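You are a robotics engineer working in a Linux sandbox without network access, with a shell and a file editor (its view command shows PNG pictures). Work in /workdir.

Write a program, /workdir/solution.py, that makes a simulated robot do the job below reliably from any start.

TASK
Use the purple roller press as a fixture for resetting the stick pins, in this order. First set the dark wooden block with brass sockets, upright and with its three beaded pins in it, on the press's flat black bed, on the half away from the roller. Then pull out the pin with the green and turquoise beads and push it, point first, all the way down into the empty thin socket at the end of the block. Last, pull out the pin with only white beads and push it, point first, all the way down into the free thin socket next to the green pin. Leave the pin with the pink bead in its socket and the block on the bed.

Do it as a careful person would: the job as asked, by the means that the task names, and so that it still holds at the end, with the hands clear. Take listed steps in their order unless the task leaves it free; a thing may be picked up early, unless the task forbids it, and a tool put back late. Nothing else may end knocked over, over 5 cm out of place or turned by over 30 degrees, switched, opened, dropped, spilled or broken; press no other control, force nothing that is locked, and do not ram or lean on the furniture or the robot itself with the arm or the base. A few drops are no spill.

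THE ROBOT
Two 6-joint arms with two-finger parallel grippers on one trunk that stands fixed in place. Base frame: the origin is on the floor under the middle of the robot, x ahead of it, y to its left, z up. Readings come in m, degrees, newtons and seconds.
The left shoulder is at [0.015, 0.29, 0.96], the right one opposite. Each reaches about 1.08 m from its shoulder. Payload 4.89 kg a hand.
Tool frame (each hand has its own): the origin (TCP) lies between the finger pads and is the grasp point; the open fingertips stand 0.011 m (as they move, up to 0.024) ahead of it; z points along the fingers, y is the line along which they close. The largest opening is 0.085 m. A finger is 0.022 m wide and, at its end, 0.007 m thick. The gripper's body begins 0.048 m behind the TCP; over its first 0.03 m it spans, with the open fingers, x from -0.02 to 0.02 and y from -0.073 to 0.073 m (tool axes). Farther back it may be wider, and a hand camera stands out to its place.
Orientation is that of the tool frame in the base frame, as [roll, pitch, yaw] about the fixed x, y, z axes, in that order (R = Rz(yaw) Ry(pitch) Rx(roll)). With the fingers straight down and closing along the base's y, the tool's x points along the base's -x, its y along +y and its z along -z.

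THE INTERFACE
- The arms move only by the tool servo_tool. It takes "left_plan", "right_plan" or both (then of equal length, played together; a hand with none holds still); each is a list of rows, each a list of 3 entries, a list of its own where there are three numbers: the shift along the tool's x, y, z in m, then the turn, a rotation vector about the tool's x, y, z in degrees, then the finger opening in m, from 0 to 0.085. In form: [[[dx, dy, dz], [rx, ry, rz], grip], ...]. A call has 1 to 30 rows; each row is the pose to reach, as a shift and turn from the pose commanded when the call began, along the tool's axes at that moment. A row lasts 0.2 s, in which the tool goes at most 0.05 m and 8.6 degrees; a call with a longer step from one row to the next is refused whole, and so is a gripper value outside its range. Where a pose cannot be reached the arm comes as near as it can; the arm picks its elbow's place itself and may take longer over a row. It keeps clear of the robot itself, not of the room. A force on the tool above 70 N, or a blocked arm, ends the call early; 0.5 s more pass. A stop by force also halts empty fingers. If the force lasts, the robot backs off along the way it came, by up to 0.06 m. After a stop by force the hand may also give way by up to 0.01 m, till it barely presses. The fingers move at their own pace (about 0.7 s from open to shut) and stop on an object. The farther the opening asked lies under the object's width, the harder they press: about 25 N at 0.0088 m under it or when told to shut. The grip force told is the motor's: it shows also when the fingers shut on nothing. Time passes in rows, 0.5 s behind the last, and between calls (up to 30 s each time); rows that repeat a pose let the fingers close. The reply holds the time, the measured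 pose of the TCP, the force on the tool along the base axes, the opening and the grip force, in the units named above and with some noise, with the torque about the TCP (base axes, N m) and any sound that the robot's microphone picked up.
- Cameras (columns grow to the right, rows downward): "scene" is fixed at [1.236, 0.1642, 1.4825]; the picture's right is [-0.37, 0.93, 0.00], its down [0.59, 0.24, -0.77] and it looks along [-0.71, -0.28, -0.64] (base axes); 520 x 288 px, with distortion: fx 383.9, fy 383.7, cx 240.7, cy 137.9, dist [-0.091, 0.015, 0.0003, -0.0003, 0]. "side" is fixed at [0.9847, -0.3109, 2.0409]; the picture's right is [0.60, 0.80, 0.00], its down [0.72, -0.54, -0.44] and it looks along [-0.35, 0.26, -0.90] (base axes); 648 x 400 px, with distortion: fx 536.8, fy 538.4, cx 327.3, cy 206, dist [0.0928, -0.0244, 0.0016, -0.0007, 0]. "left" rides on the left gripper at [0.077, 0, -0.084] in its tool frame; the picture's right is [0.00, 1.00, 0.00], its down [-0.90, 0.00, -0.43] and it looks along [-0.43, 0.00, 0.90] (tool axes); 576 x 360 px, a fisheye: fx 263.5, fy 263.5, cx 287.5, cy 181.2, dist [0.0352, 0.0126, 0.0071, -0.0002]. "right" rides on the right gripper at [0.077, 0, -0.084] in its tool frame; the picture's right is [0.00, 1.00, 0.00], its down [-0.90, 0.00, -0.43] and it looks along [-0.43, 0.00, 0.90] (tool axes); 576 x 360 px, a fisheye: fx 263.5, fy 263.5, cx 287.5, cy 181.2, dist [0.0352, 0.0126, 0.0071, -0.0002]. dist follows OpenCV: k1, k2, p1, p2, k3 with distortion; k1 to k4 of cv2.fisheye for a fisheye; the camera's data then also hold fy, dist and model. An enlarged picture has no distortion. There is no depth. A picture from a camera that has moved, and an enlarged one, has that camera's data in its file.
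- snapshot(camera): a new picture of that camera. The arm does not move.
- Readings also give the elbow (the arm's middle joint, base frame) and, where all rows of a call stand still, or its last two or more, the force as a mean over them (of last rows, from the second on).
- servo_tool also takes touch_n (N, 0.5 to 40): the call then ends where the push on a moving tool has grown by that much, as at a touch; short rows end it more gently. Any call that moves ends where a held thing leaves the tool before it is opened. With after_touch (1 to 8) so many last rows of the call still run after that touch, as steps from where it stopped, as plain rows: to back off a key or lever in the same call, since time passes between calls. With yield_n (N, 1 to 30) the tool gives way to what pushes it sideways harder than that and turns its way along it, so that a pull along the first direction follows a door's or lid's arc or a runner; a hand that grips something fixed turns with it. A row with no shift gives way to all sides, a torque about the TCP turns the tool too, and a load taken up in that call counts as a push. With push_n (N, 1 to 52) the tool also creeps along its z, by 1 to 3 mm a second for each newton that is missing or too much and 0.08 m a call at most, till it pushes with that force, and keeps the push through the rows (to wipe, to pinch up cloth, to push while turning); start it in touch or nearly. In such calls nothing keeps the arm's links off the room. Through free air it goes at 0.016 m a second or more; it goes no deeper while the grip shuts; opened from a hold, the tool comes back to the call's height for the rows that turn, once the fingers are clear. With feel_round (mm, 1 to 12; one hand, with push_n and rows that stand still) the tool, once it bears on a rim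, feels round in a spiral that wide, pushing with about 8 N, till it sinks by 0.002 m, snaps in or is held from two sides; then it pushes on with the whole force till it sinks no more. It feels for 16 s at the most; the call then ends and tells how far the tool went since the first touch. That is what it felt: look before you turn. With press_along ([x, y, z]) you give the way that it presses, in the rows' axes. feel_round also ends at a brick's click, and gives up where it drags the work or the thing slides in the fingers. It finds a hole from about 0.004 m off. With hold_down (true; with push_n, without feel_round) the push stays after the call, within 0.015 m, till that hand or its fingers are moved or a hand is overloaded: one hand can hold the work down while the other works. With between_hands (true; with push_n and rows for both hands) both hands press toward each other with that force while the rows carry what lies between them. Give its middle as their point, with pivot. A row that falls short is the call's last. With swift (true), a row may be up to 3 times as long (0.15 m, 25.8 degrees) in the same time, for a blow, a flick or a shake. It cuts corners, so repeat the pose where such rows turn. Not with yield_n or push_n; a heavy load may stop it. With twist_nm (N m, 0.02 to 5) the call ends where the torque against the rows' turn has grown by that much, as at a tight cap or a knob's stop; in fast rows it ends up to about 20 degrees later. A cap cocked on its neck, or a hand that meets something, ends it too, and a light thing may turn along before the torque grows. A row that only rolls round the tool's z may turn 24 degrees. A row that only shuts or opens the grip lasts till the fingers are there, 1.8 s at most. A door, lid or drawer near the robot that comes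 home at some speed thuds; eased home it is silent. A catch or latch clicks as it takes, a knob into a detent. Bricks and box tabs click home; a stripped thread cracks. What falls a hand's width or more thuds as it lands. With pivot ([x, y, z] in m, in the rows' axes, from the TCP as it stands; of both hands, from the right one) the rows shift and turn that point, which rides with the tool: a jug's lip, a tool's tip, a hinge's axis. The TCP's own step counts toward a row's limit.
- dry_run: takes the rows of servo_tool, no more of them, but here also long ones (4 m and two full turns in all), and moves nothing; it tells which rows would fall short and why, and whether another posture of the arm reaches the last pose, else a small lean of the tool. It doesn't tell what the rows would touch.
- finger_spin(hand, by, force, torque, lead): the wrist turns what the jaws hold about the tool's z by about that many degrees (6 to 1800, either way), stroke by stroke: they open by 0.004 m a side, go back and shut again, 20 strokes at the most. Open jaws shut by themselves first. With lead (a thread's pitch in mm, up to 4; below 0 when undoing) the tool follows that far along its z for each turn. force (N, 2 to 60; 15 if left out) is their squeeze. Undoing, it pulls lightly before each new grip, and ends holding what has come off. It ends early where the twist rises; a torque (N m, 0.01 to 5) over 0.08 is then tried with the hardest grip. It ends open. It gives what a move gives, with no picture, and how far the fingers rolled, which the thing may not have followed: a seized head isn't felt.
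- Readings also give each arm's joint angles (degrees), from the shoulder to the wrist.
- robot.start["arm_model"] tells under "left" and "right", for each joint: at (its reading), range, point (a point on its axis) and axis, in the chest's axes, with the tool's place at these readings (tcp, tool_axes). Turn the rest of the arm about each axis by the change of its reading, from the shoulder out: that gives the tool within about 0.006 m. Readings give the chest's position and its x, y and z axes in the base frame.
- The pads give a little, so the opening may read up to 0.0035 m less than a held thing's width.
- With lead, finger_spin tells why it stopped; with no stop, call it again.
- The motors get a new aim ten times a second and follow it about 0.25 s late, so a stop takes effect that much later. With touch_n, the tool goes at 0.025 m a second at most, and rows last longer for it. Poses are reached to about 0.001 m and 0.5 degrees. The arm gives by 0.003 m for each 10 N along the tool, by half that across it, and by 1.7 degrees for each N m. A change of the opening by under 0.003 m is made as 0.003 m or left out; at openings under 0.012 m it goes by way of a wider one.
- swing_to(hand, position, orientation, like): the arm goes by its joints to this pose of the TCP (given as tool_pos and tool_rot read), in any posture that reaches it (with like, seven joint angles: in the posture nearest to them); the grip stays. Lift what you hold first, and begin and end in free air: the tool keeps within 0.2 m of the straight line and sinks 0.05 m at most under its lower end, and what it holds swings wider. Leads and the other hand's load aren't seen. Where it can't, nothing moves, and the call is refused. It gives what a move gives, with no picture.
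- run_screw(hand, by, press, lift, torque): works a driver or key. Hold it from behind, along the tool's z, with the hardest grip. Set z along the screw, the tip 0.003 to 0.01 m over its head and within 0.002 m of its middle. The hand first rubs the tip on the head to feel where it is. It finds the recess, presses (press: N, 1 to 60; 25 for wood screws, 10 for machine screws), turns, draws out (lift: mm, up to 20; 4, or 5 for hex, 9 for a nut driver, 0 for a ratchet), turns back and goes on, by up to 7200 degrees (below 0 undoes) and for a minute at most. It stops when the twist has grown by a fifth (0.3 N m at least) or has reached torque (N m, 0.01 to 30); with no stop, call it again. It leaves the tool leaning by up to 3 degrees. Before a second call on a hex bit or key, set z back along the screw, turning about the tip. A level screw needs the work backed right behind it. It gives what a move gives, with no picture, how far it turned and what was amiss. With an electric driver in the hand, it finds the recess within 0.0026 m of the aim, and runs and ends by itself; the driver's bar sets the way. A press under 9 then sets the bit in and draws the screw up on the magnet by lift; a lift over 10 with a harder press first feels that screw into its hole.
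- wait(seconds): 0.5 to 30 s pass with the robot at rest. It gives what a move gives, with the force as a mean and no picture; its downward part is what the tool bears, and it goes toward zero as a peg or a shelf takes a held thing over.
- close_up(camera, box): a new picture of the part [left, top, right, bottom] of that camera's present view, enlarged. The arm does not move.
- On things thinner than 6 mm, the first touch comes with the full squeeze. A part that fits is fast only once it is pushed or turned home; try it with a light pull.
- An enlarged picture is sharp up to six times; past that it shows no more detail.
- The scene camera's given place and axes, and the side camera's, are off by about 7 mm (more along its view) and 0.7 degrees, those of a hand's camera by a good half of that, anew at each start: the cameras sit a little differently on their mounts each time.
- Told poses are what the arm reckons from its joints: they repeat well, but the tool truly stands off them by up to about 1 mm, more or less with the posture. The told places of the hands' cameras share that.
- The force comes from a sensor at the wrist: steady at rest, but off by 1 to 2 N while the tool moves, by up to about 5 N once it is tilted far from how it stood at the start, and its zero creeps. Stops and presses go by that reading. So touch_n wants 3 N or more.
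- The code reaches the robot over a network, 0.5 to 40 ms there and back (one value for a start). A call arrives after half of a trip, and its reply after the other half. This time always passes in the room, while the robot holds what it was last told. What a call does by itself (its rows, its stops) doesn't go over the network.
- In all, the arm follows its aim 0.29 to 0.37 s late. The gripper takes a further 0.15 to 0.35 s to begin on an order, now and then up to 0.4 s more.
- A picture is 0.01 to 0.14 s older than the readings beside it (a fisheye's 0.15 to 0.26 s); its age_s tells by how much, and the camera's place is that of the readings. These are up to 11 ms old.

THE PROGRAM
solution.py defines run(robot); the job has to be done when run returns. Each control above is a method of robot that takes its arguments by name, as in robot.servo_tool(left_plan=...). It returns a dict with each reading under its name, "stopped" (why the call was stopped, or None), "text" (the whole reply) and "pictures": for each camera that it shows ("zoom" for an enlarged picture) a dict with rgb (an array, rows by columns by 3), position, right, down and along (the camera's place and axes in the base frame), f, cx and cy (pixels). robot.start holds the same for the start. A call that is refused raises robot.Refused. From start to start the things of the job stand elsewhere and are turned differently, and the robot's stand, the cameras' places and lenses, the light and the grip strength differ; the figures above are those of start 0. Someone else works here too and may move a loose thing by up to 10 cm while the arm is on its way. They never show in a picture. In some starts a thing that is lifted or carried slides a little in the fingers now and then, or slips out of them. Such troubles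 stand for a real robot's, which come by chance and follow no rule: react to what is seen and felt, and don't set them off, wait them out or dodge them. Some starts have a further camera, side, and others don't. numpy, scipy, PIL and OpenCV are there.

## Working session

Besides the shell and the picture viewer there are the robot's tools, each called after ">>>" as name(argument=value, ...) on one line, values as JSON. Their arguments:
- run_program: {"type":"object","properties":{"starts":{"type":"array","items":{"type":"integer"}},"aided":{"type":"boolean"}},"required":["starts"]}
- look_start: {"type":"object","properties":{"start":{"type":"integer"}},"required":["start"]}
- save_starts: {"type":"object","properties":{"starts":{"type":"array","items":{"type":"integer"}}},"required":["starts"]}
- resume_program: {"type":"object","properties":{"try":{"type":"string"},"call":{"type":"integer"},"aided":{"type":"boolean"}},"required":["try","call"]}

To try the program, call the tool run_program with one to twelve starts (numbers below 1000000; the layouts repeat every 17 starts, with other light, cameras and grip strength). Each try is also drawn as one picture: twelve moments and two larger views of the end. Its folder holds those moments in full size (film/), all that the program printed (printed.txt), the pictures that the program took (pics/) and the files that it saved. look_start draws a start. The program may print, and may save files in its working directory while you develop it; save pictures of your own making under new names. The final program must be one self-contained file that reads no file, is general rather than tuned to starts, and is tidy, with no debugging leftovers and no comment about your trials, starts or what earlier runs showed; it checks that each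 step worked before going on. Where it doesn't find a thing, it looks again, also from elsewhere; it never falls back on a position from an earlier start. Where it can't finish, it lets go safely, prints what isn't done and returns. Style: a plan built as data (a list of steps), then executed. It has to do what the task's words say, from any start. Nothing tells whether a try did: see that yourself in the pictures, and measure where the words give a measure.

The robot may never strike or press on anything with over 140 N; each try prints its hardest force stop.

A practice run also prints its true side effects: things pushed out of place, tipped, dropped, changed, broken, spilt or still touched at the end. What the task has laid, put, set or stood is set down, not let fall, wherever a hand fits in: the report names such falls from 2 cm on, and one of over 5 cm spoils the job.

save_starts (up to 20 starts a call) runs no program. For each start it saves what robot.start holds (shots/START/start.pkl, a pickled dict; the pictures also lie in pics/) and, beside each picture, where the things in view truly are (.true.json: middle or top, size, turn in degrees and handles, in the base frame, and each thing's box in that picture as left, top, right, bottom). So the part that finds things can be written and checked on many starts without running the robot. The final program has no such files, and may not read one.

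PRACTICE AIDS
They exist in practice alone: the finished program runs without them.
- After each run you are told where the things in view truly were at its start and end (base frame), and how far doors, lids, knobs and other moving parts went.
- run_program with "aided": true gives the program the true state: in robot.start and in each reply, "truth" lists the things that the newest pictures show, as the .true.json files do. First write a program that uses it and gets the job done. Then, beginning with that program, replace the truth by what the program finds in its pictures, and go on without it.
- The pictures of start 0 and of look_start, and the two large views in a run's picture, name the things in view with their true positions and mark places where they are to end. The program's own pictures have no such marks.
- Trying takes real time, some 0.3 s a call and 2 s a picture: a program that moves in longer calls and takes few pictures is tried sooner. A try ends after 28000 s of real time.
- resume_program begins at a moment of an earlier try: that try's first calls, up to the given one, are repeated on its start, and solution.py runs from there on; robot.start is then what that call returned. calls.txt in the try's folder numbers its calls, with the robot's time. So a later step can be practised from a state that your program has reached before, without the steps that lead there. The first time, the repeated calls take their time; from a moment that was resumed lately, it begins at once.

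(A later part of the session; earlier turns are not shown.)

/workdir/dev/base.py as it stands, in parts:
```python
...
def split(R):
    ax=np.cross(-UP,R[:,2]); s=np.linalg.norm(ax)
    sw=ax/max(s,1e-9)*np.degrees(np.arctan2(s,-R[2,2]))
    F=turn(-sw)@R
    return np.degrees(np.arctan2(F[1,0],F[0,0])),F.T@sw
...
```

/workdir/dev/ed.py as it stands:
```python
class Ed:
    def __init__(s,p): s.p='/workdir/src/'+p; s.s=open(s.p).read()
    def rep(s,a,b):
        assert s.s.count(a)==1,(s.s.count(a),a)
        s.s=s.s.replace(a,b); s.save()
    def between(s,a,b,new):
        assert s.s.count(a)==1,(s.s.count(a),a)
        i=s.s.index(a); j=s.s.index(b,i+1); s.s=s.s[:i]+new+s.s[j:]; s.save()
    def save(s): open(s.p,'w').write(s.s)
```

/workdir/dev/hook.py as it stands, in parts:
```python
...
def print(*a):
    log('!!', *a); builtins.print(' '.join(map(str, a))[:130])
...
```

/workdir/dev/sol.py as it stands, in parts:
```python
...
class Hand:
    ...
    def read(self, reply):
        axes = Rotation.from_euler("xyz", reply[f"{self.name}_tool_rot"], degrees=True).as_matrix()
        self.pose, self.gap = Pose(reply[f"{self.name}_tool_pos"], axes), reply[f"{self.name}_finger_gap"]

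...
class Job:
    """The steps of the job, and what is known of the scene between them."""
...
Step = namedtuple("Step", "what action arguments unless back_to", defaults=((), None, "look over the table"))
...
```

>>> run_program(starts=[240,241,244,245,250,253])

```text
start 240: the program crashed; ended at 0 s after 0 calls; force stops 0; side effects: none; picture: runs/015_start240/film.png
truly, at the start (base frame, m): stick pin stand middle [0.918, -0.253, 0.78], turned 137.0 degrees; bed of the roller press top [0.664, 0.137, 0.812], turned -45.0 degrees; beaded stick pin middle [0.896, -0.254, 0.812], turned 137.0 degrees; narrow socket of the pin stand top [0.875, -0.232, 0.774], turned 137.0 degrees; beaded stick pin middle [0.94, -0.295, 0.812], turned 137.0 degrees; narrow socket of the pin stand top [0.897, -0.253, 0.774], turned 137.0 degrees; spray bottle trigger middle [0.441, 0.241, 0.985], turned to -0.0 degrees (shut 0.0, open 20.0); press bed middle [0.672, 0.145, 0.806], slid to 0.0 (shut 0.0, open 0.165); sponge middle [0.495, 0.142, 0.776]; sprung roller yoke middle [0.73, 0.203, 0.853], slid to -0.0 (shut 0.0, open 0.009); press roller middle [0.73, 0.203, 0.832], turned to -0.0 degrees (shut 0.0, open 360.0); spray bottle middle [0.431, 0.276, 0.895], turned 105.0 degrees; roller press middle [0.732, 0.202, 0.843], turned -45.0 degrees; press crank middle [0.814, 0.12, 0.833], turned to 0.0 degrees (shut 0.0, open 360.0); rubber stamp middle [0.884, -0.318, 0.774], turned -45.0 degrees; leaf charm middle [0.892, 0.019, 0.765], turned -106.0 degrees
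truly, at the end (base frame, m): stick pin stand middle [0.918, -0.253, 0.78], turned 137.0 degrees; bed of the roller press top [0.664, 0.137, 0.812], turned -45.0 degrees; beaded stick pin middle [0.896, -0.254, 0.812], turned 137.0 degrees; narrow socket of the pin stand top [0.875, -0.232, 0.774], turned 137.0 degrees; beaded stick pin middle [0.94, -0.295, 0.812], turned 137.0 degrees; narrow socket of the pin stand top [0.897, -0.253, 0.774], turned 137.0 degrees; spray bottle trigger middle [0.441, 0.241, 0.985], turned to -0.0 degrees (shut 0.0, open 20.0); press bed middle [0.672, 0.145, 0.806], slid to 0.0 (shut 0.0, open 0.165); sponge middle [0.495, 0.142, 0.776]; sprung roller yoke middle [0.73, 0.203, 0.853], slid to -0.0 (shut 0.0, open 0.009); press roller middle [0.73, 0.203, 0.832], turned to -0.0 degrees (shut 0.0, open 360.0); spray bottle middle [0.431, 0.276, 0.895], turned 105.0 degrees; roller press middle [0.732, 0.202, 0.843], turned -45.0 degrees; press crank middle [0.814, 0.12, 0.833], turned to 0.0 degrees (shut 0.0, open 360.0); rubber stamp middle [0.884, -0.318, 0.774], turned -45.0 degrees; leaf charm middle [0.892, 0.019, 0.765], turned -106.0 degrees
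truly, parts that move: spray bottle trigger turns from 0 (shut) to 20 (open) degrees: -0 at the start, -0 to -0 on the way, -0 at the end; press bed slides from 0 (shut) to 165 (open) mm: 0 at the start, 0 to 0 on the way, 0 at the end; sprung roller yoke slides from 0 (shut) to 9 (open) mm: -0 at the start, -0 to -0 on the way, -0 at the end; press roller turns from 0 (shut) to 360 (open) degrees: -0 at the start, -0 to -0 on the way, -0 at the end; press crank turns from 0 (shut) to 360 (open) degrees: 0 at the start, 0 to 0 on the way, 0 at the end
Traceback (most recent call last):
  File "solution.py", line 1021, in <module>
    Step("draw the block clear of the press", Job.free_stand, unless=Job.stands_free),
                                              ^^^^^^^^^^^^^^
AttributeError: type object 'Job' has no attribute 'free_stand'. Did you mean: 'find_stand'?

start 241: the program crashed; ended at 0 s after 0 calls; force stops 0; side effects: none; picture: runs/015_start241/film.png
truly, at the start (base frame, m): stick pin stand middle [0.767, -0.121, 0.78], turned -110.0 degrees; bed of the roller press top [0.664, 0.137, 0.812], turned -45.0 degrees; beaded stick pin middle [0.776, -0.141, 0.812], turned -110.0 degrees; narrow socket of the pin stand top [0.765, -0.168, 0.774], turned -110.0 degrees; beaded stick pin middle [0.796, -0.084, 0.812], turned -110.0 degrees; narrow socket of the pin stand top [0.775, -0.14, 0.774], turned -110.0 degrees; spray bottle trigger middle [0.441, 0.241, 0.985], turned to -0.0 degrees (shut 0.0, open 20.0); spray bottle middle [0.431, 0.276, 0.895], turned 105.0 degrees; sprung roller yoke middle [0.73, 0.203, 0.853], slid to -0.0 (shut 0.0, open 0.009); sponge middle [0.495, 0.142, 0.776]; press bed middle [0.672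, 0.145, 0.806], slid to 0.0 (shut 0.0, open 0.165); press roller middle [0.73, 0.203, 0.832], turned to -0.0 degrees (shut 0.0, open 360.0); roller press middle [0.732, 0.202, 0.843], turned -45.0 degrees; beaded stick pin middle [0.786, -0.112, 0.812], turned -110.0 degrees; chain-nose pliers middle [0.579, 0.428, 0.764], turned 37.0 degrees; rubber stamp middle [0.884, -0.318, 0.774], turned -45.0 degrees
truly, at the end (base frame, m): stick pin stand middle [0.767, -0.121, 0.78], turned -110.0 degrees; bed of the roller press top [0.664, 0.137, 0.812], turned -45.0 degrees; beaded stick pin middle [0.776, -0.141, 0.812], turned -110.0 degrees; narrow socket of the pin stand top [0.765, -0.168, 0.774], turned -110.0 degrees; beaded stick pin middle [0.796, -0.084, 0.812], turned -110.0 degrees; narrow socket of the pin stand top [0.775, -0.14, 0.774], turned -110.0 degrees; spray bottle trigger middle [0.441, 0.241, 0.985], turned to -0.0 degrees (shut 0.0, open 20.0); spray bottle middle [0.431, 0.276, 0.895], turned 105.0 degrees; sprung roller yoke middle [0.73, 0.203, 0.853], slid to -0.0 (shut 0.0, open 0.009); sponge middle [0.495, 0.142, 0.776]; press bed middle [0.672, 0.145, 0.806], slid to 0.0 (shut 0.0, open 0.165); press roller middle [0.73, 0.203, 0.832], turned to -0.0 degrees (shut 0.0, open 360.0); roller press middle [0.732, 0.202, 0.843], turned -45.0 degrees; beaded stick pin middle [0.786, -0.112, 0.812], turned -110.0 degrees; chain-nose pliers middle [0.579, 0.428, 0.764], turned 37.0 degrees; rubber stamp middle [0.884, -0.318, 0.774], turned -45.0 degrees
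truly, parts that move: spray bottle trigger turns from 0 (shut) to 20 (open) degrees: -0 at the start, -0 to -0 on the way, -0 at the end; sprung roller yoke slides from 0 (shut) to 9 (open) mm: -0 at the start, -0 to -0 on the way, -0 at the end; press bed slides from 0 (shut) to 165 (open) mm: 0 at the start, 0 to 0 on the way, 0 at the end; press roller turns from 0 (shut) to 360 (open) degrees: -0 at the start, -0 to -0 on the way, -0 at the end
Traceback (most recent call last):
  File "solution.py", line 1021, in <module>
    Step("draw the block clear of the press", Job.free_stand, unless=Job.stands_free),
                                              ^^^^^^^^^^^^^^
AttributeError: type object 'Job' has no attribute 'free_stand'. Did you mean: 'find_stand'?

start 244: the program crashed; ended at 0 s after 0 calls; force stops 0; side effects: none; picture: runs/015_start244/film.png
truly, at the start (base frame, m): stick pin stand middle [0.879, -0.258, 0.78], turned 100.0 degrees; bed of the roller press top [0.699, 0.102, 0.812], turned -45.0 degrees; beaded stick pin middle [0.861, -0.246, 0.812], turned 100.0 degrees; narrow socket of the pin stand top [0.858, -0.216, 0.774], turned 100.0 degrees; beaded stick pin middle [0.871, -0.305, 0.812], turned 100.0 degrees; narrow socket of the pin stand top [0.863, -0.245, 0.774], turned 100.0 degrees; spray bottle trigger middle [0.476, 0.205, 0.985], turned to -0.0 degrees (shut 0.0, open 20.0); sponge middle [0.53, 0.106, 0.776]; spray bottle middle [0.467, 0.241, 0.895], turned 105.0 degrees; press bed middle [0.708, 0.11, 0.806], slid to 0.0 (shut 0.0, open 0.165); sprung roller yoke middle [0.766, 0.168, 0.853], slid to -0.0 (shut 0.0, open 0.009); press roller middle [0.766, 0.168, 0.832], turned to -0.0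 degrees (shut 0.0, open 360.0); roller press middle [0.767, 0.167, 0.843], turned -45.0 degrees; press crank middle [0.849, 0.084, 0.833], turned to 0.0 degrees (shut 0.0, open 360.0); beaded stick pin middle [0.866, -0.275, 0.812], turned 100.0 degrees; chain-nose pliers middle [0.614, 0.393, 0.764], turned 37.0 degrees
truly, at the end (base frame, m): stick pin stand middle [0.879, -0.258, 0.78], turned 100.0 degrees; bed of the roller press top [0.699, 0.102, 0.812], turned -45.0 degrees; beaded stick pin middle [0.861, -0.246, 0.812], turned 100.0 degrees; narrow socket of the pin stand top [0.858, -0.216, 0.774], turned 100.0 degrees; beaded stick pin middle [0.871, -0.305, 0.812], turned 100.0 degrees; narrow socket of the pin stand top [0.863, -0.245, 0.774], turned 100.0 degrees; spray bottle trigger middle [0.476, 0.205, 0.985], turned to -0.0 degrees (shut 0.0, open 20.0); sponge middle [0.53, 0.106, 0.776]; spray bottle middle [0.467, 0.241, 0.895], turned 105.0 degrees; press bed middle [0.708, 0.11, 0.806], slid to 0.0 (shut 0.0, open 0.165); sprung roller yoke middle [0.766, 0.168, 0.853], slid to -0.0 (shut 0.0, open 0.009); press roller middle [0.766, 0.168, 0.832], turned to -0.0 degrees (shut 0.0, open 360.0); roller press middle [0.767, 0.167, 0.843], turned -45.0 degrees; press crank middle [0.849, 0.084, 0.833], turned to 0.0 degrees (shut 0.0, open 360.0); beaded stick pin middle [0.866, -0.275, 0.812], turned 100.0 degrees; chain-nose pliers middle [0.614, 0.393, 0.764], turned 37.0 degrees
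truly, parts that move: spray bottle trigger turns from 0 (shut) to 20 (open) degrees: -0 at the start, -0 to -0 on the way, -0 at the end; press bed slides from 0 (shut) to 165 (open) mm: 0 at the start, 0 to 0 on the way, 0 at the end; sprung roller yoke slides from 0 (shut) to 9 (open) mm: -0 at the start, -0 to -0 on the way, -0 at the end; press roller turns from 0 (shut) to 360 (open) degrees: -0 at the start, -0 to -0 on the way, -0 at the end; press crank turns from 0 (shut) to 360 (open) degrees: 0 at the start, 0 to 0 on the way, 0 at the end
Traceback (most recent call last):
  File "solution.py", line 1021, in <module>
    Step("draw the block clear of the press", Job.free_stand, unless=Job.stands_free),
                                              ^^^^^^^^^^^^^^
AttributeError: type object 'Job' has no attribute 'free_stand'. Did you mean: 'find_stand'?

start 245: the program crashed; ended at 0 s after 0 calls; force stops 0; side effects: none; picture: runs/015_start245/film.png
truly, at the start (base frame, m): stick pin stand middle [0.695, 0.004, 0.78], turned -122.0 degrees; bed of the roller press top [0.664, 0.207, 0.812], turned -45.0 degrees; beaded stick pin middle [0.7, -0.017, 0.812], turned -122.0 degrees; narrow socket of the pin stand top [0.683, -0.042, 0.774], turned -122.0 degrees; beaded stick pin middle [0.732, 0.033, 0.812], turned -122.0 degrees; narrow socket of the pin stand top [0.699, -0.017, 0.774], turned -122.0 degrees; spray bottle trigger middle [0.441, 0.311, 0.985], turned to -0.0 degrees (shut 0.0, open 20.0); sprung roller yoke middle [0.73, 0.274, 0.853], slid to -0.0 (shut 0.0, open 0.009); press roller middle [0.73, 0.274, 0.832], turned to -0.0 degrees (shut 0.0, open 360.0); rubber stamp middle [0.884, -0.247, 0.774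], turned -45.0 degrees; roller press middle [0.732, 0.272, 0.843], turned -45.0 degrees; beaded stick pin middle [0.716, 0.008, 0.812], turned -122.0 degrees; spray bottle middle [0.431, 0.346, 0.895], turned 105.0 degrees; rubber stamp middle [0.919, -0.283, 0.774], turned -45.0 degrees; press bed middle [0.672, 0.216, 0.806], slid to 0.0 (shut 0.0, open 0.165); rubber stamp middle [0.955, -0.318, 0.774], turned -45.0 degrees
truly, at the end (base frame, m): stick pin stand middle [0.695, 0.004, 0.78], turned -122.0 degrees; bed of the roller press top [0.664, 0.207, 0.812], turned -45.0 degrees; beaded stick pin middle [0.7, -0.017, 0.812], turned -122.0 degrees; narrow socket of the pin stand top [0.683, -0.042, 0.774], turned -122.0 degrees; beaded stick pin middle [0.732, 0.033, 0.812], turned -122.0 degrees; narrow socket of the pin stand top [0.699, -0.017, 0.774], turned -122.0 degrees; spray bottle trigger middle [0.441, 0.311, 0.985], turned to -0.0 degrees (shut 0.0, open 20.0); sprung roller yoke middle [0.73, 0.274, 0.853], slid to -0.0 (shut 0.0, open 0.009); press roller middle [0.73, 0.274, 0.832], turned to -0.0 degrees (shut 0.0, open 360.0); rubber stamp middle [0.884, -0.247, 0.774], turned -45.0 degrees; roller press middle [0.732, 0.272, 0.843], turned -45.0 degrees; beaded stick pin middle [0.716, 0.008, 0.812], turned -122.0 degrees; spray bottle middle [0.431, 0.346, 0.895], turned 105.0 degrees; rubber stamp middle [0.919, -0.283, 0.774], turned -45.0 degrees; press bed middle [0.672, 0.216, 0.806], slid to 0.0 (shut 0.0, open 0.165); rubber stamp middle [0.955, -0.318, 0.774], turned -45.0 degrees
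truly, parts that move: spray bottle trigger turns from 0 (shut) to 20 (open) degrees: -0 at the start, -0 to -0 on the way, -0 at the end; sprung roller yoke slides from 0 (shut) to 9 (open) mm: -0 at the start, -0 to -0 on the way, -0 at the end; press roller turns from 0 (shut) to 360 (open) degrees: -0 at the start, -0 to -0 on the way, -0 at the end; press bed slides from 0 (shut) to 165 (open) mm: 0 at the start, 0 to 0 on the way, 0 at the end
Traceback (most recent call last):
  File "solution.py", line 1021, in <module>
    Step("draw the block clear of the press", Job.free_stand, unless=Job.stands_free),
                                              ^^^^^^^^^^^^^^
AttributeError: type object 'Job' has no attribute 'free_stand'. Did you mean: 'find_stand'?

start 250: the program crashed; ended at 0 s after 0 calls; force stops 0; side effects: none; picture: runs/015_start250/film.png
truly, at the start (base frame, m): stick pin stand middle [0.753, -0.194, 0.78], turned -55.0 degrees; bed of the roller press top [0.699, 0.102, 0.812], turned -45.0 degrees; beaded stick pin middle [0.775, -0.198, 0.812], turned -55.0 degrees; narrow socket of the pin stand top [0.79, -0.223, 0.774], turned -55.0 degrees; beaded stick pin middle [0.74, -0.148, 0.812], turned -55.0 degrees; narrow socket of the pin stand top [0.773, -0.198, 0.774], turned -55.0 degrees; spray bottle trigger middle [0.476, 0.205, 0.985], turned to -0.0 degrees (shut 0.0, open 20.0); spray bottle middle [0.467, 0.241, 0.895], turned 105.0 degrees; sponge middle [0.53, 0.106, 0.776]; press bed middle [0.708, 0.11, 0.806], slid to 0.0 (shut 0.0, open 0.165); sprung roller yoke middle [0.766, 0.168, 0.853], slid to -0.0 (shut 0.0, open 0.009); press roller middle [0.766, 0.168, 0.832], turned to -0.0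 degrees (shut 0.0, open 360.0); beaded stick pin middle [0.757, -0.173, 0.812], turned -55.0 degrees; roller press middle [0.767, 0.167, 0.843], turned -45.0 degrees; press crank middle [0.849, 0.084, 0.833], turned to 0.0 degrees (shut 0.0, open 360.0); chain-nose pliers middle [0.614, 0.393, 0.764], turned 37.0 degrees
truly, at the end (base frame, m): stick pin stand middle [0.753, -0.194, 0.78], turned -55.0 degrees; bed of the roller press top [0.699, 0.102, 0.812], turned -45.0 degrees; beaded stick pin middle [0.775, -0.198, 0.812], turned -55.0 degrees; narrow socket of the pin stand top [0.79, -0.223, 0.774], turned -55.0 degrees; beaded stick pin middle [0.74, -0.148, 0.812], turned -55.0 degrees; narrow socket of the pin stand top [0.773, -0.198, 0.774], turned -55.0 degrees; spray bottle trigger middle [0.476, 0.205, 0.985], turned to -0.0 degrees (shut 0.0, open 20.0); spray bottle middle [0.467, 0.241, 0.895], turned 105.0 degrees; sponge middle [0.53, 0.106, 0.776]; press bed middle [0.708, 0.11, 0.806], slid to 0.0 (shut 0.0, open 0.165); sprung roller yoke middle [0.766, 0.168, 0.853], slid to -0.0 (shut 0.0, open 0.009); press roller middle [0.766, 0.168, 0.832], turned to -0.0 degrees (shut 0.0, open 360.0); beaded stick pin middle [0.757, -0.173, 0.812], turned -55.0 degrees; roller press middle [0.767, 0.167, 0.843], turned -45.0 degrees; press crank middle [0.849, 0.084, 0.833], turned to 0.0 degrees (shut 0.0, open 360.0); chain-nose pliers middle [0.614, 0.393, 0.764], turned 37.0 degrees
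truly, parts that move: spray bottle trigger turns from 0 (shut) to 20 (open) degrees: -0 at the start, -0 to -0 on the way, -0 at the end; press bed slides from 0 (shut) to 165 (open) mm: 0 at the start, 0 to 0 on the way, 0 at the end; sprung roller yoke slides from 0 (shut) to 9 (open) mm: -0 at the start, -0 to -0 on the way, -0 at the end; press roller turns from 0 (shut) to 360 (open) degrees: -0 at the start, -0 to -0 on the way, -0 at the end; press crank turns from 0 (shut) to 360 (open) degrees: 0 at the start, 0 to 0 on the way, 0 at the end
Traceback (most recent call last):
  File "solution.py", line 1021, in <module>
    Step("draw the block clear of the press", Job.free_stand, unless=Job.stands_free),
                                              ^^^^^^^^^^^^^^
AttributeError: type object 'Job' has no attribute 'free_stand'. Did you mean: 'find_stand'?

start 253: the program crashed; ended at 0 s after 0 calls; force stops 0; side effects: none; picture: runs/015_start253/film.png
truly, at the start (base frame, m): stick pin stand middle [0.665, -0.101, 0.78], turned -29.0 degrees; bed of the roller press top [0.664, 0.207, 0.812], turned -45.0 degrees; beaded stick pin middle [0.686, -0.095, 0.812], turned -29.0 degrees; narrow socket of the pin stand top [0.712, -0.111, 0.774], turned -29.0 degrees; beaded stick pin middle [0.633, -0.066, 0.812], turned -29.0 degrees; narrow socket of the pin stand top [0.685, -0.096, 0.774], turned -29.0 degrees; spray bottle trigger middle [0.441, 0.311, 0.985], turned to -0.0 degrees (shut 0.0, open 20.0); spray bottle middle [0.431, 0.346, 0.895], turned 105.0 degrees; sponge middle [0.495, 0.212, 0.776]; beaded stick pin middle [0.659, -0.08, 0.812], turned -29.0 degrees; press bed middle [0.672, 0.216, 0.806], slid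 to 0.0 (shut 0.0, open 0.165); sprung roller yoke middle [0.73, 0.274, 0.853], slid to -0.0 (shut 0.0, open 0.009); press roller middle [0.73, 0.274, 0.832], turned to -0.0 degrees (shut 0.0, open 360.0); roller press middle [0.732, 0.272, 0.843], turned -45.0 degrees; press crank middle [0.814, 0.19, 0.833], turned to 0.0 degrees (shut 0.0, open 360.0); chain-nose pliers middle [0.579, 0.499, 0.764], turned 37.0 degrees
truly, at the end (base frame, m): stick pin stand middle [0.665, -0.101, 0.78], turned -29.0 degrees; bed of the roller press top [0.664, 0.207, 0.812], turned -45.0 degrees; beaded stick pin middle [0.686, -0.095, 0.812], turned -29.0 degrees; narrow socket of the pin stand top [0.712, -0.111, 0.774], turned -29.0 degrees; beaded stick pin middle [0.633, -0.066, 0.812], turned -29.0 degrees; narrow socket of the pin stand top [0.685, -0.096, 0.774], turned -29.0 degrees; spray bottle trigger middle [0.441, 0.311, 0.985], turned to -0.0 degrees (shut 0.0, open 20.0); spray bottle middle [0.431, 0.346, 0.895], turned 105.0 degrees; sponge middle [0.495, 0.212, 0.776]; beaded stick pin middle [0.659, -0.08, 0.812], turned -29.0 degrees; press bed middle [0.672, 0.216, 0.806], slid to 0.0 (shut 0.0, open 0.165); sprung roller yoke middle [0.73, 0.274, 0.853], slid to -0.0 (shut 0.0, open 0.009); press roller middle [0.73, 0.274, 0.832], turned to -0.0 degrees (shut 0.0, open 360.0); roller press middle [0.732, 0.272, 0.843], turned -45.0 degrees; press crank middle [0.814, 0.19, 0.833], turned to 0.0 degrees (shut 0.0, open 360.0); chain-nose pliers middle [0.579, 0.499, 0.764], turned 37.0 degrees
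truly, parts that move: spray bottle trigger turns from 0 (shut) to 20 (open) degrees: -0 at the start, -0 to -0 on the way, -0 at the end; press bed slides from 0 (shut) to 165 (open) mm: 0 at the start, 0 to 0 on the way, 0 at the end; sprung roller yoke slides from 0 (shut) to 9 (open) mm: -0 at the start, -0 to -0 on the way, -0 at the end; press roller turns from 0 (shut) to 360 (open) degrees: -0 at the start, -0 to -0 on the way, -0 at the end; press crank turns from 0 (shut) to 360 (open) degrees: 0 at the start, 0 to 0 on the way, 0 at the end
Traceback (most recent call last):
  File "solution.py", line 1021, in <module>
    Step("draw the block clear of the press", Job.free_stand, unless=Job.stands_free),
                                              ^^^^^^^^^^^^^^
AttributeError: type object 'Job' has no attribute 'free_stand'. Did you mean: 'find_stand'?
```

```bash
cd /workdir/dev; python3 - <<'EOF'
from ed import Ed
e=Ed('e_job.py')
e.rep('''    Step("draw the block clear of the press", Job.free_stand, unless=Job.stands_free),
''','')
EOF
cat > lint.py <<'EOF'
import ast,re,builtins,runpy
src=open('/workdir/dev/sol.py').read(); t=ast.parse(src)
g=runpy.run_path('/workdir/dev/sol.py')
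stores={n.id for n in ast.walk(t) if isinstance(n,ast.Name) and not isinstance(n.ctx,ast.Load)}|{a.arg for a in ast.walk(t) if isinstance(a,ast.arg)}
defs={n.name for n in ast.walk(t) if isinstance(n,(ast.FunctionDef,ast.ClassDef))}
loads={n.id for n in ast.walk(t) if isinstance(n,ast.Name) and isinstance(n.ctx,ast.Load)}
attrs={n.attr for n in ast.walk(t) if isinstance(n,ast.Attribute) and isinstance(n.ctx,ast.Load)}
astores={n.attr for n in ast.walk(t) if isinstance(n,ast.Attribute) and isinstance(n.ctx,ast.Store)}
own={n.attr for n in ast.walk(t) if isinstance(n,ast.Attribute) and re.fullmatch(r'self|job|hand|self\.(left|right)',ast.unparse(n.value))}
print('undefined',loads-stores-defs-set(g)-set(dir(builtins)),own-defs-astores)
print('unused',{n for n in stores|defs|set(g)|astores if not n.startswith('_')}-loads-attrs)
print('long',[i+1 for i,l in enumerate(src.split('\n')) if len(l)>120])
EOF
cat > build.sh <<'EOF'
#!/bin/bash
set -e
cd /workdir; cat src/*.py > dev/sol.py; python3 dev/lint.py; cat dev/sol.py "$@" > solution.py
(cd /tmp; python3 -c "import runpy;runpy.run_path('/workdir/solution.py')"); wc -l solution.py
EOF
./build.sh dev/hook.py
```

```text
undefined {'trouble'} set()
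unused {'run'}
long [491, 556, 614, 910, 959]
1125 solution.py
```

```bash
cd /workdir; sed -n '491p;556p;614p;910p;959p' dev/sol.py
```

```text
    stands_out = np.mean([np.minimum(*(np.linalg.norm(np.roll(shade, shift, 1) - side, axis=-1) for side in (left, right)))
        return [Pose(stop[:3], fingers_down(stop[3]) @ turn(stop[4:])) for stop in np.linspace(start, end, count + 1)[1:]]
        size = int(np.clip(self.optics.picture["f"] * np.arctan(half / np.linalg.norm(ray)), corner[0] / 12, corner[1] / 2))
        sighting = search_stand(view, self.stand, 0.08) or next(filter(None, (fit_stand(view, g) for g in guesses)), None)
        for place in (self.held().at_height(hover.p[2]), self.held().at_height(hover.p[2]).shifted(aside), hover.shifted(aside)):
```

>>> run_program(starts=[257,258,261,262,267,270])

```text
start 257: the program ran to its end; ended at 182 s after 127 calls; force stops 0; side effects: none; picture: runs/016_start257/film.png
truly, at the start (base frame, m): stick pin stand middle [0.918, -0.253, 0.78], turned 137.0 degrees; bed of the roller press top [0.664, 0.137, 0.812], turned -45.0 degrees; beaded stick pin middle [0.896, -0.254, 0.812], turned 137.0 degrees; narrow socket of the pin stand top [0.875, -0.232, 0.774], turned 137.0 degrees; beaded stick pin middle [0.94, -0.295, 0.812], turned 137.0 degrees; narrow socket of the pin stand top [0.897, -0.253, 0.774], turned 137.0 degrees; spray bottle trigger middle [0.441, 0.241, 0.985], turned to -0.0 degrees (shut 0.0, open 20.0); press bed middle [0.672, 0.145, 0.806], slid to 0.0 (shut 0.0, open 0.165); sponge middle [0.495, 0.142, 0.776]; sprung roller yoke middle [0.73, 0.203, 0.853], slid to -0.0 (shut 0.0, open 0.009); spray bottle middle [0.431, 0.276, 0.895], turned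 105.0 degrees; press roller middle [0.73, 0.203, 0.832], turned to -0.0 degrees (shut 0.0, open 360.0); roller press middle [0.732, 0.202, 0.843], turned -45.0 degrees; press crank middle [0.814, 0.12, 0.833], turned to 0.0 degrees (shut 0.0, open 360.0); chain-nose pliers middle [0.579, 0.428, 0.764], turned 37.0 degrees; pliers arm middle [0.551, 0.44, 0.764], turned to -0.0 degrees (shut 0.0, open 26.0)
truly, at the end (base frame, m): stick pin stand middle [0.64, 0.113, 0.832], turned -45.0 degrees; bed of the roller press top [0.664, 0.137, 0.812], turned -45.0 degrees; beaded stick pin middle [0.682, 0.089, 0.864], turned -48.0 degrees; narrow socket of the pin stand top [0.681, 0.091, 0.826], turned -45.0 degrees; beaded stick pin middle [0.659, 0.113, 0.864], turned -46.0 degrees; narrow socket of the pin stand top [0.66, 0.112, 0.826], turned -45.0 degrees; spray bottle trigger middle [0.441, 0.241, 0.985], turned to -0.0 degrees (shut 0.0, open 20.0); beaded stick pin middle [0.639, 0.135, 0.864], turned -45.0 degrees; sprung roller yoke middle [0.73, 0.203, 0.853], slid to -0.0 (shut 0.0, open 0.009); spray bottle middle [0.431, 0.276, 0.895], turned 105.0 degrees; press roller middle [0.73, 0.203, 0.832], turned to -0.0 degrees (shut 0.0, open 360.0); press bed middle [0.672, 0.145, 0.806], slid to 0.0 (shut 0.0, open 0.165); roller press middle [0.732, 0.202, 0.843], turned -45.0 degrees; press crank middle [0.814, 0.12, 0.833], turned to 0.0 degrees (shut 0.0, open 360.0); sponge middle [0.495, 0.142, 0.776]; chain-nose pliers middle [0.579, 0.428, 0.764], turned 37.0 degrees
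truly, parts that move: spray bottle trigger turns from 0 (shut) to 20 (open) degrees: -0 at the start, -0 to -0 on the way, -0 at the end; press bed slides from 0 (shut) to 165 (open) mm: 0 at the start, 0 to 0 on the way, 0 at the end; sprung roller yoke slides from 0 (shut) to 9 (open) mm: -0 at the start, -0 to -0 on the way, -0 at the end; press roller turns from 0 (shut) to 360 (open) degrees: -0 at the start, -0 to -0 on the way, -0 at the end; press crank turns from 0 (shut) to 360 (open) degrees: 0 at the start, 0 to 0 on the way, 0 at the end; pliers arm turns from 0 (shut) to 26 (open) degrees: -0 at the start, -0 to -0 on the way, -0 at the end
Done: the block is on the bed, with the green pin at its end and the white pin next to that.

start 258: the program ran to its end; ended at 170 s after 122 calls; force stops 0; side effects: none; picture: runs/016_start258/film.png
truly, at the start (base frame, m): stick pin stand middle [0.767, -0.122, 0.78], turned -110.0 degrees; bed of the roller press top [0.664, 0.137, 0.812], turned -45.0 degrees; beaded stick pin middle [0.776, -0.141, 0.812], turned -110.0 degrees; narrow socket of the pin stand top [0.765, -0.169, 0.774], turned -110.0 degrees; beaded stick pin middle [0.796, -0.085, 0.812], turned -110.0 degrees; narrow socket of the pin stand top [0.775, -0.14, 0.774], turned -110.0 degrees; spray bottle trigger middle [0.441, 0.24, 0.985], turned to -0.0 degrees (shut 0.0, open 20.0); spray bottle middle [0.431, 0.276, 0.895], turned 105.0 degrees; sponge middle [0.495, 0.141, 0.776]; press bed middle [0.672, 0.145, 0.806], slid to 0.0 (shut 0.0, open 0.165); sprung roller yoke middle [0.73, 0.203, 0.853], slid to -0.0 (shut 0.0, open 0.009); press roller middle [0.73, 0.203, 0.832], turned to -0.0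 degrees (shut 0.0, open 360.0); roller press middle [0.732, 0.202, 0.843], turned -45.0 degrees; beaded stick pin middle [0.786, -0.112, 0.812], turned -110.0 degrees; rubber stamp middle [0.884, -0.318, 0.774], turned -45.0 degrees; rubber stamp middle [0.919, -0.354, 0.774], turned -45.0 degrees
truly, at the end (base frame, m): stick pin stand middle [0.64, 0.114, 0.832], turned 135.0 degrees; bed of the roller press top [0.664, 0.137, 0.812], turned -45.0 degrees; beaded stick pin middle [0.6, 0.137, 0.864], turned 132.0 degrees; narrow socket of the pin stand top [0.599, 0.136, 0.826], turned 135.0 degrees; beaded stick pin middle [0.62, 0.117, 0.864], turned 133.0 degrees; narrow socket of the pin stand top [0.62, 0.115, 0.826], turned 135.0 degrees; spray bottle trigger middle [0.441, 0.24, 0.985], turned to -0.0 degrees (shut 0.0, open 20.0); beaded stick pin middle [0.642, 0.092, 0.864], turned 135.0 degrees; sprung roller yoke middle [0.73, 0.203, 0.853], slid to -0.0 (shut 0.0, open 0.009); spray bottle middle [0.431, 0.276, 0.895], turned 105.0 degrees; press roller middle [0.73, 0.203, 0.832], turned to -0.0 degrees (shut 0.0, open 360.0); press bed middle [0.672, 0.145, 0.806], slid to 0.0 (shut 0.0, open 0.165); roller press middle [0.732, 0.202, 0.843], turned -45.0 degrees; press crank middle [0.814, 0.119, 0.833], turned to 0.0 degrees (shut 0.0, open 360.0); sponge middle [0.495, 0.141, 0.776]; chain-nose pliers middle [0.579, 0.428, 0.764], turned 37.0 degrees
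truly, parts that move: spray bottle trigger turns from 0 (shut) to 20 (open) degrees: -0 at the start, -0 to -0 on the way, -0 at the end; press bed slides from 0 (shut) to 165 (open) mm: 0 at the start, 0 to 0 on the way, 0 at the end; sprung roller yoke slides from 0 (shut) to 9 (open) mm: -0 at the start, -0 to -0 on the way, -0 at the end; press roller turns from 0 (shut) to 360 (open) degrees: -0 at the start, -0 to -0 on the way, -0 at the end; pliers arm turns from 0 (shut) to 26 (open) degrees: -0 at the start, -0 to -0 on the way, -0 at the end; press crank turns from 0 (shut) to 360 (open) degrees: 0 at the start, 0 to 0 on the way, 0 at the end
Done: the block is on the bed, with the green pin at its end and the white pin next to that.

start 261: the program ran to its end; ended at 168 s after 119 calls; force stops 0; side effects: none; picture: runs/016_start261/film.png
truly, at the start (base frame, m): stick pin stand middle [0.879, -0.258, 0.78], turned 100.0 degrees; bed of the roller press top [0.699, 0.102, 0.812], turned -45.0 degrees; beaded stick pin middle [0.861, -0.246, 0.812], turned 100.0 degrees; narrow socket of the pin stand top [0.858, -0.216, 0.774], turned 100.0 degrees; beaded stick pin middle [0.871, -0.305, 0.812], turned 100.0 degrees; narrow socket of the pin stand top [0.863, -0.245, 0.774], turned 100.0 degrees; spray bottle trigger middle [0.476, 0.205, 0.985], turned to -0.0 degrees (shut 0.0, open 20.0); sponge middle [0.53, 0.106, 0.776]; spray bottle middle [0.467, 0.241, 0.895], turned 105.0 degrees; press bed middle [0.708, 0.11, 0.806], slid to 0.0 (shut 0.0, open 0.165); sprung roller yoke middle [0.766, 0.168, 0.853], slid to -0.0 (shut 0.0, open 0.009); press roller middle [0.766, 0.168, 0.832], turned to -0.0 degrees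 (shut 0.0, open 360.0); roller press middle [0.767, 0.167, 0.843], turned -45.0 degrees; press crank middle [0.849, 0.084, 0.833], turned to 0.0 degrees (shut 0.0, open 360.0); beaded stick pin middle [0.866, -0.275, 0.812], turned 100.0 degrees; chain-nose pliers middle [0.614, 0.393, 0.764], turned 37.0 degrees
truly, at the end (base frame, m): stick pin stand middle [0.675, 0.078, 0.832], turned -45.0 degrees; bed of the roller press top [0.699, 0.102, 0.812], turned -45.0 degrees; beaded stick pin middle [0.717, 0.054, 0.864], turned -73.0 degrees; narrow socket of the pin stand top [0.717, 0.056, 0.826], turned -45.0 degrees; beaded stick pin middle [0.697, 0.075, 0.864], turned -47.0 degrees; narrow socket of the pin stand top [0.696, 0.077, 0.826], turned -45.0 degrees; spray bottle trigger middle [0.476, 0.205, 0.985], turned to -0.0 degrees (shut 0.0, open 20.0); beaded stick pin middle [0.675, 0.1, 0.864], turned -45.0 degrees; sprung roller yoke middle [0.766, 0.168, 0.853], slid to -0.0 (shut 0.0, open 0.009); spray bottle middle [0.467, 0.241, 0.895], turned 105.0 degrees; press roller middle [0.766, 0.168, 0.832], turned to -0.0 degrees (shut 0.0, open 360.0); press bed middle [0.708, 0.11, 0.806], slid to 0.0 (shut 0.0, open 0.165); roller press middle [0.767, 0.167, 0.843], turned -45.0 degrees; press crank middle [0.849, 0.084, 0.833], turned to 0.0 degrees (shut 0.0, open 360.0); sponge middle [0.53, 0.106, 0.776]; chain-nose pliers middle [0.614, 0.393, 0.764], turned 37.0 degrees
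truly, parts that move: spray bottle trigger turns from 0 (shut) to 20 (open) degrees: -0 at the start, -0 to -0 on the way, -0 at the end; press bed slides from 0 (shut) to 165 (open) mm: 0 at the start, 0 to 0 on the way, 0 at the end; sprung roller yoke slides from 0 (shut) to 9 (open) mm: -0 at the start, -0 to -0 on the way, -0 at the end; press roller turns from 0 (shut) to 360 (open) degrees: -0 at the start, -0 to -0 on the way, -0 at the end; press crank turns from 0 (shut) to 360 (open) degrees: 0 at the start, 0 to 0 on the way, 0 at the end; pliers arm turns from 0 (shut) to 26 (open) degrees: -0 at the start, -0 to -0 on the way, -0 at the end
Done: the block is on the bed, with the green pin at its end and the white pin next to that.

start 262: the program ran to its end; ended at 247 s after 180 calls; force stops 0; side effects: none; picture: runs/016_start262/film.png
truly, at the start (base frame, m): stick pin stand middle [0.695, 0.004, 0.78], turned -122.0 degrees; bed of the roller press top [0.664, 0.208, 0.812], turned -45.0 degrees; beaded stick pin middle [0.7, -0.017, 0.812], turned -122.0 degrees; narrow socket of the pin stand top [0.683, -0.042, 0.774], turned -122.0 degrees; beaded stick pin middle [0.732, 0.034, 0.812], turned -122.0 degrees; narrow socket of the pin stand top [0.699, -0.016, 0.774], turned -122.0 degrees; spray bottle trigger middle [0.441, 0.311, 0.985], turned to -0.0 degrees (shut 0.0, open 20.0); spray bottle middle [0.431, 0.347, 0.895], turned 105.0 degrees; sponge middle [0.495, 0.212, 0.776]; press bed middle [0.672, 0.216, 0.806], slid to 0.0 (shut 0.0, open 0.165); beaded stick pin middle [0.716, 0.009, 0.812], turned -122.0 degrees; sprung roller yoke middle [0.73, 0.274, 0.853], slid to -0.0 (shut 0.0, open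 0.009); press roller middle [0.73, 0.274, 0.832], turned to -0.0 degrees (shut 0.0, open 360.0); rubber stamp middle [0.884, -0.247, 0.774], turned -45.0 degrees; roller press middle [0.732, 0.273, 0.843], turned -45.0 degrees; rubber stamp middle [0.919, -0.282, 0.774], turned -45.0 degrees
truly, at the end (base frame, m): stick pin stand middle [0.64, 0.184, 0.832], turned -45.0 degrees; bed of the roller press top [0.664, 0.208, 0.812], turned -45.0 degrees; beaded stick pin middle [0.682, 0.161, 0.864], turned -57.0 degrees; narrow socket of the pin stand top [0.681, 0.162, 0.826], turned -45.0 degrees; beaded stick pin middle [0.658, 0.182, 0.864], turned -41.0 degrees; narrow socket of the pin stand top [0.66, 0.183, 0.826], turned -45.0 degrees; spray bottle trigger middle [0.441, 0.311, 0.985], turned to -0.0 degrees (shut 0.0, open 20.0); beaded stick pin middle [0.637, 0.204, 0.864], turned -34.0 degrees; sprung roller yoke middle [0.73, 0.274, 0.853], slid to -0.0 (shut 0.0, open 0.009); spray bottle middle [0.431, 0.347, 0.895], turned 105.0 degrees; press roller middle [0.73, 0.274, 0.832], turned to -0.0 degrees (shut 0.0, open 360.0); press bed middle [0.672, 0.216, 0.806], slid to 0.0 (shut 0.0, open 0.165); roller press middle [0.732, 0.273, 0.843], turned -45.0 degrees; press crank middle [0.814, 0.19, 0.833], turned to 0.0 degrees (shut 0.0, open 360.0); sponge middle [0.495, 0.212, 0.776]; chain-nose pliers middle [0.579, 0.499, 0.764], turned 37.0 degrees
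truly, parts that move: spray bottle trigger turns from 0 (shut) to 20 (open) degrees: -0 at the start, -0 to -0 on the way, -0 at the end; press bed slides from 0 (shut) to 165 (open) mm: 0 at the start, 0 to 0 on the way, 0 at the end; sprung roller yoke slides from 0 (shut) to 9 (open) mm: -0 at the start, -0 to -0 on the way, -0 at the end; press roller turns from 0 (shut) to 360 (open) degrees: -0 at the start, -0 to -0 on the way, -0 at the end; pliers arm turns from 0 (shut) to 26 (open) degrees: -0 at the start, -0 to -0 on the way, -0 at the end; press crank turns from 0 (shut) to 360 (open) degrees: 0 at the start, 0 to 0 on the way, 0 at the end
Could not carry the block to the press: the right hand fell short of its aim
Done: the block is on the bed, with the green pin at its end and the white pin next to that.

start 267: the program ran to its end; ended at 182 s after 124 calls; force stops 0; side effects: none; picture: runs/016_start267/film.png
truly, at the start (base frame, m): stick pin stand middle [0.753, -0.194, 0.78], turned -55.0 degrees; bed of the roller press top [0.699, 0.102, 0.812], turned -45.0 degrees; beaded stick pin middle [0.775, -0.198, 0.812], turned -55.0 degrees; narrow socket of the pin stand top [0.79, -0.223, 0.774], turned -55.0 degrees; beaded stick pin middle [0.74, -0.148, 0.812], turned -55.0 degrees; narrow socket of the pin stand top [0.773, -0.198, 0.774], turned -55.0 degrees; spray bottle trigger middle [0.476, 0.205, 0.985], turned to -0.0 degrees (shut 0.0, open 20.0); press bed middle [0.708, 0.11, 0.806], slid to 0.0 (shut 0.0, open 0.165); sprung roller yoke middle [0.766, 0.168, 0.853], slid to -0.0 (shut 0.0, open 0.009); press roller middle [0.766, 0.168, 0.832], turned to -0.0 degrees (shut 0.0, open 360.0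); roller press middle [0.767, 0.167, 0.843], turned -45.0 degrees; sponge middle [0.53, 0.106, 0.776]; spray bottle middle [0.467, 0.241, 0.895], turned 105.0 degrees; press crank middle [0.849, 0.084, 0.833], turned to 0.0 degrees (shut 0.0, open 360.0); beaded stick pin middle [0.757, -0.173, 0.812], turned -55.0 degrees; chain-nose pliers middle [0.614, 0.393, 0.764], turned 37.0 degrees
truly, at the end (base frame, m): stick pin stand middle [0.676, 0.079, 0.832], turned 135.0 degrees; bed of the roller press top [0.699, 0.102, 0.812], turned -45.0 degrees; beaded stick pin middle [0.633, 0.099, 0.864], turned 134.0 degrees; narrow socket of the pin stand top [0.634, 0.1, 0.826], turned 135.0 degrees; beaded stick pin middle [0.657, 0.079, 0.864], turned 134.0 degrees; narrow socket of the pin stand top [0.655, 0.079, 0.826], turned 135.0 degrees; spray bottle trigger middle [0.476, 0.205, 0.985], turned to -0.0 degrees (shut 0.0, open 20.0); beaded stick pin middle [0.678, 0.057, 0.864], turned 135.0 degrees; sprung roller yoke middle [0.766, 0.168, 0.853], slid to -0.0 (shut 0.0, open 0.009); spray bottle middle [0.467, 0.241, 0.895], turned 105.0 degrees; press roller middle [0.766, 0.168, 0.832], turned to -0.0 degrees (shut 0.0, open 360.0); press bed middle [0.708, 0.11, 0.806], slid to 0.0 (shut 0.0, open 0.165); roller press middle [0.767, 0.167, 0.843], turned -45.0 degrees; press crank middle [0.849, 0.084, 0.833], turned to 0.0 degrees (shut 0.0, open 360.0); sponge middle [0.53, 0.106, 0.776]; chain-nose pliers middle [0.614, 0.393, 0.764], turned 37.0 degrees
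truly, parts that move: spray bottle trigger turns from 0 (shut) to 20 (open) degrees: -0 at the start, -0 to -0 on the way, -0 at the end; press bed slides from 0 (shut) to 165 (open) mm: 0 at the start, 0 to 0 on the way, 0 at the end; sprung roller yoke slides from 0 (shut) to 9 (open) mm: -0 at the start, -0 to -0 on the way, -0 at the end; press roller turns from 0 (shut) to 360 (open) degrees: -0 at the start, -0 to -0 on the way, -0 at the end; press crank turns from 0 (shut) to 360 (open) degrees: 0 at the start, 0 to 0 on the way, 0 at the end; pliers arm turns from 0 (shut) to 26 (open) degrees: -0 at the start, -0 to -0 on the way, -0 at the end
Done: the block is on the bed, with the green pin at its end and the white pin next to that.

start 270: the program ran to its end; ended at 320 s after 227 calls; force stops 0; side effects: none; picture: runs/016_start270/film.png
truly, at the start (base frame, m): stick pin stand middle [0.665, -0.101, 0.78], turned -29.0 degrees; bed of the roller press top [0.664, 0.208, 0.812], turned -45.0 degrees; beaded stick pin middle [0.686, -0.094, 0.812], turned -29.0 degrees; narrow socket of the pin stand top [0.712, -0.11, 0.774], turned -29.0 degrees; beaded stick pin middle [0.634, -0.065, 0.812], turned -29.0 degrees; narrow socket of the pin stand top [0.685, -0.096, 0.774], turned -29.0 degrees; spray bottle trigger middle [0.441, 0.311, 0.985], turned to -0.0 degrees (shut 0.0, open 20.0); sprung roller yoke middle [0.73, 0.274, 0.853], slid to -0.0 (shut 0.0, open 0.009); press roller middle [0.73, 0.274, 0.832], turned to -0.0 degrees (shut 0.0, open 360.0); press bed middle [0.672, 0.216, 0.806], slid to 0.0 (shut 0.0, open 0.165); roller press middle [0.732, 0.273, 0.843], turned -45.0 degrees; spray bottle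 middle [0.431, 0.347, 0.895], turned 105.0 degrees; press crank middle [0.814, 0.19, 0.833], turned to 0.0 degrees (shut 0.0, open 360.0); sponge middle [0.495, 0.212, 0.776]; beaded stick pin middle [0.659, -0.08, 0.812], turned -29.0 degrees; chain-nose pliers middle [0.579, 0.499, 0.764], turned 37.0 degrees
truly, at the end (base frame, m): stick pin stand middle [0.64, 0.182, 0.832], turned -46.0 degrees; bed of the roller press top [0.664, 0.208, 0.812], turned -45.0 degrees; beaded stick pin middle [0.68, 0.159, 0.864], turned -71.0 degrees; narrow socket of the pin stand top [0.681, 0.16, 0.826], turned -46.0 degrees; beaded stick pin middle [0.662, 0.181, 0.864], turned 65.0 degrees; narrow socket of the pin stand top [0.66, 0.182, 0.826], turned -46.0 degrees; spray bottle trigger middle [0.441, 0.311, 0.985], turned to -0.0 degrees (shut 0.0, open 20.0); beaded stick pin middle [0.638, 0.201, 0.864], turned -21.0 degrees; sprung roller yoke middle [0.73, 0.274, 0.853], slid to -0.0 (shut 0.0, open 0.009); spray bottle middle [0.431, 0.347, 0.895], turned 105.0 degrees; press roller middle [0.73, 0.274, 0.832], turned to -0.0 degrees (shut 0.0, open 360.0); press bed middle [0.672, 0.216, 0.806], slid to 0.0 (shut 0.0, open 0.165); roller press middle [0.732, 0.273, 0.843], turned -45.0 degrees; press crank middle [0.814, 0.19, 0.833], turned to 0.0 degrees (shut 0.0, open 360.0); sponge middle [0.495, 0.212, 0.776]; chain-nose pliers middle [0.579, 0.499, 0.764], turned 37.0 degrees
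truly, parts that move: spray bottle trigger turns from 0 (shut) to 20 (open) degrees: -0 at the start, -0 to -0 on the way, -0 at the end; sprung roller yoke slides from 0 (shut) to 9 (open) mm: -0 at the start, -0 to -0 on the way, -0 at the end; press roller turns from 0 (shut) to 360 (open) degrees: -0 at the start, -0 to -0 on the way, -0 at the end; press bed slides from 0 (shut) to 165 (open) mm: 0 at the start, 0 to 0 on the way, 0 at the end; press crank turns from 0 (shut) to 360 (open) degrees: 0 at the start, 0 to 0 on the way, 0 at the end; pliers arm turns from 0 (shut) to 26 (open) degrees: -0 at the start, -0 to -0 on the way, -0 at the end
Could not carry the block to the press: stopped in row 9 (right hand): the held thing left the tool; the commanded pose is now the
Could not carry the block to the press: the right hand fell short of its aim
Done: the block is on the bed, with the green pin at its end and the white pin next to that.
```

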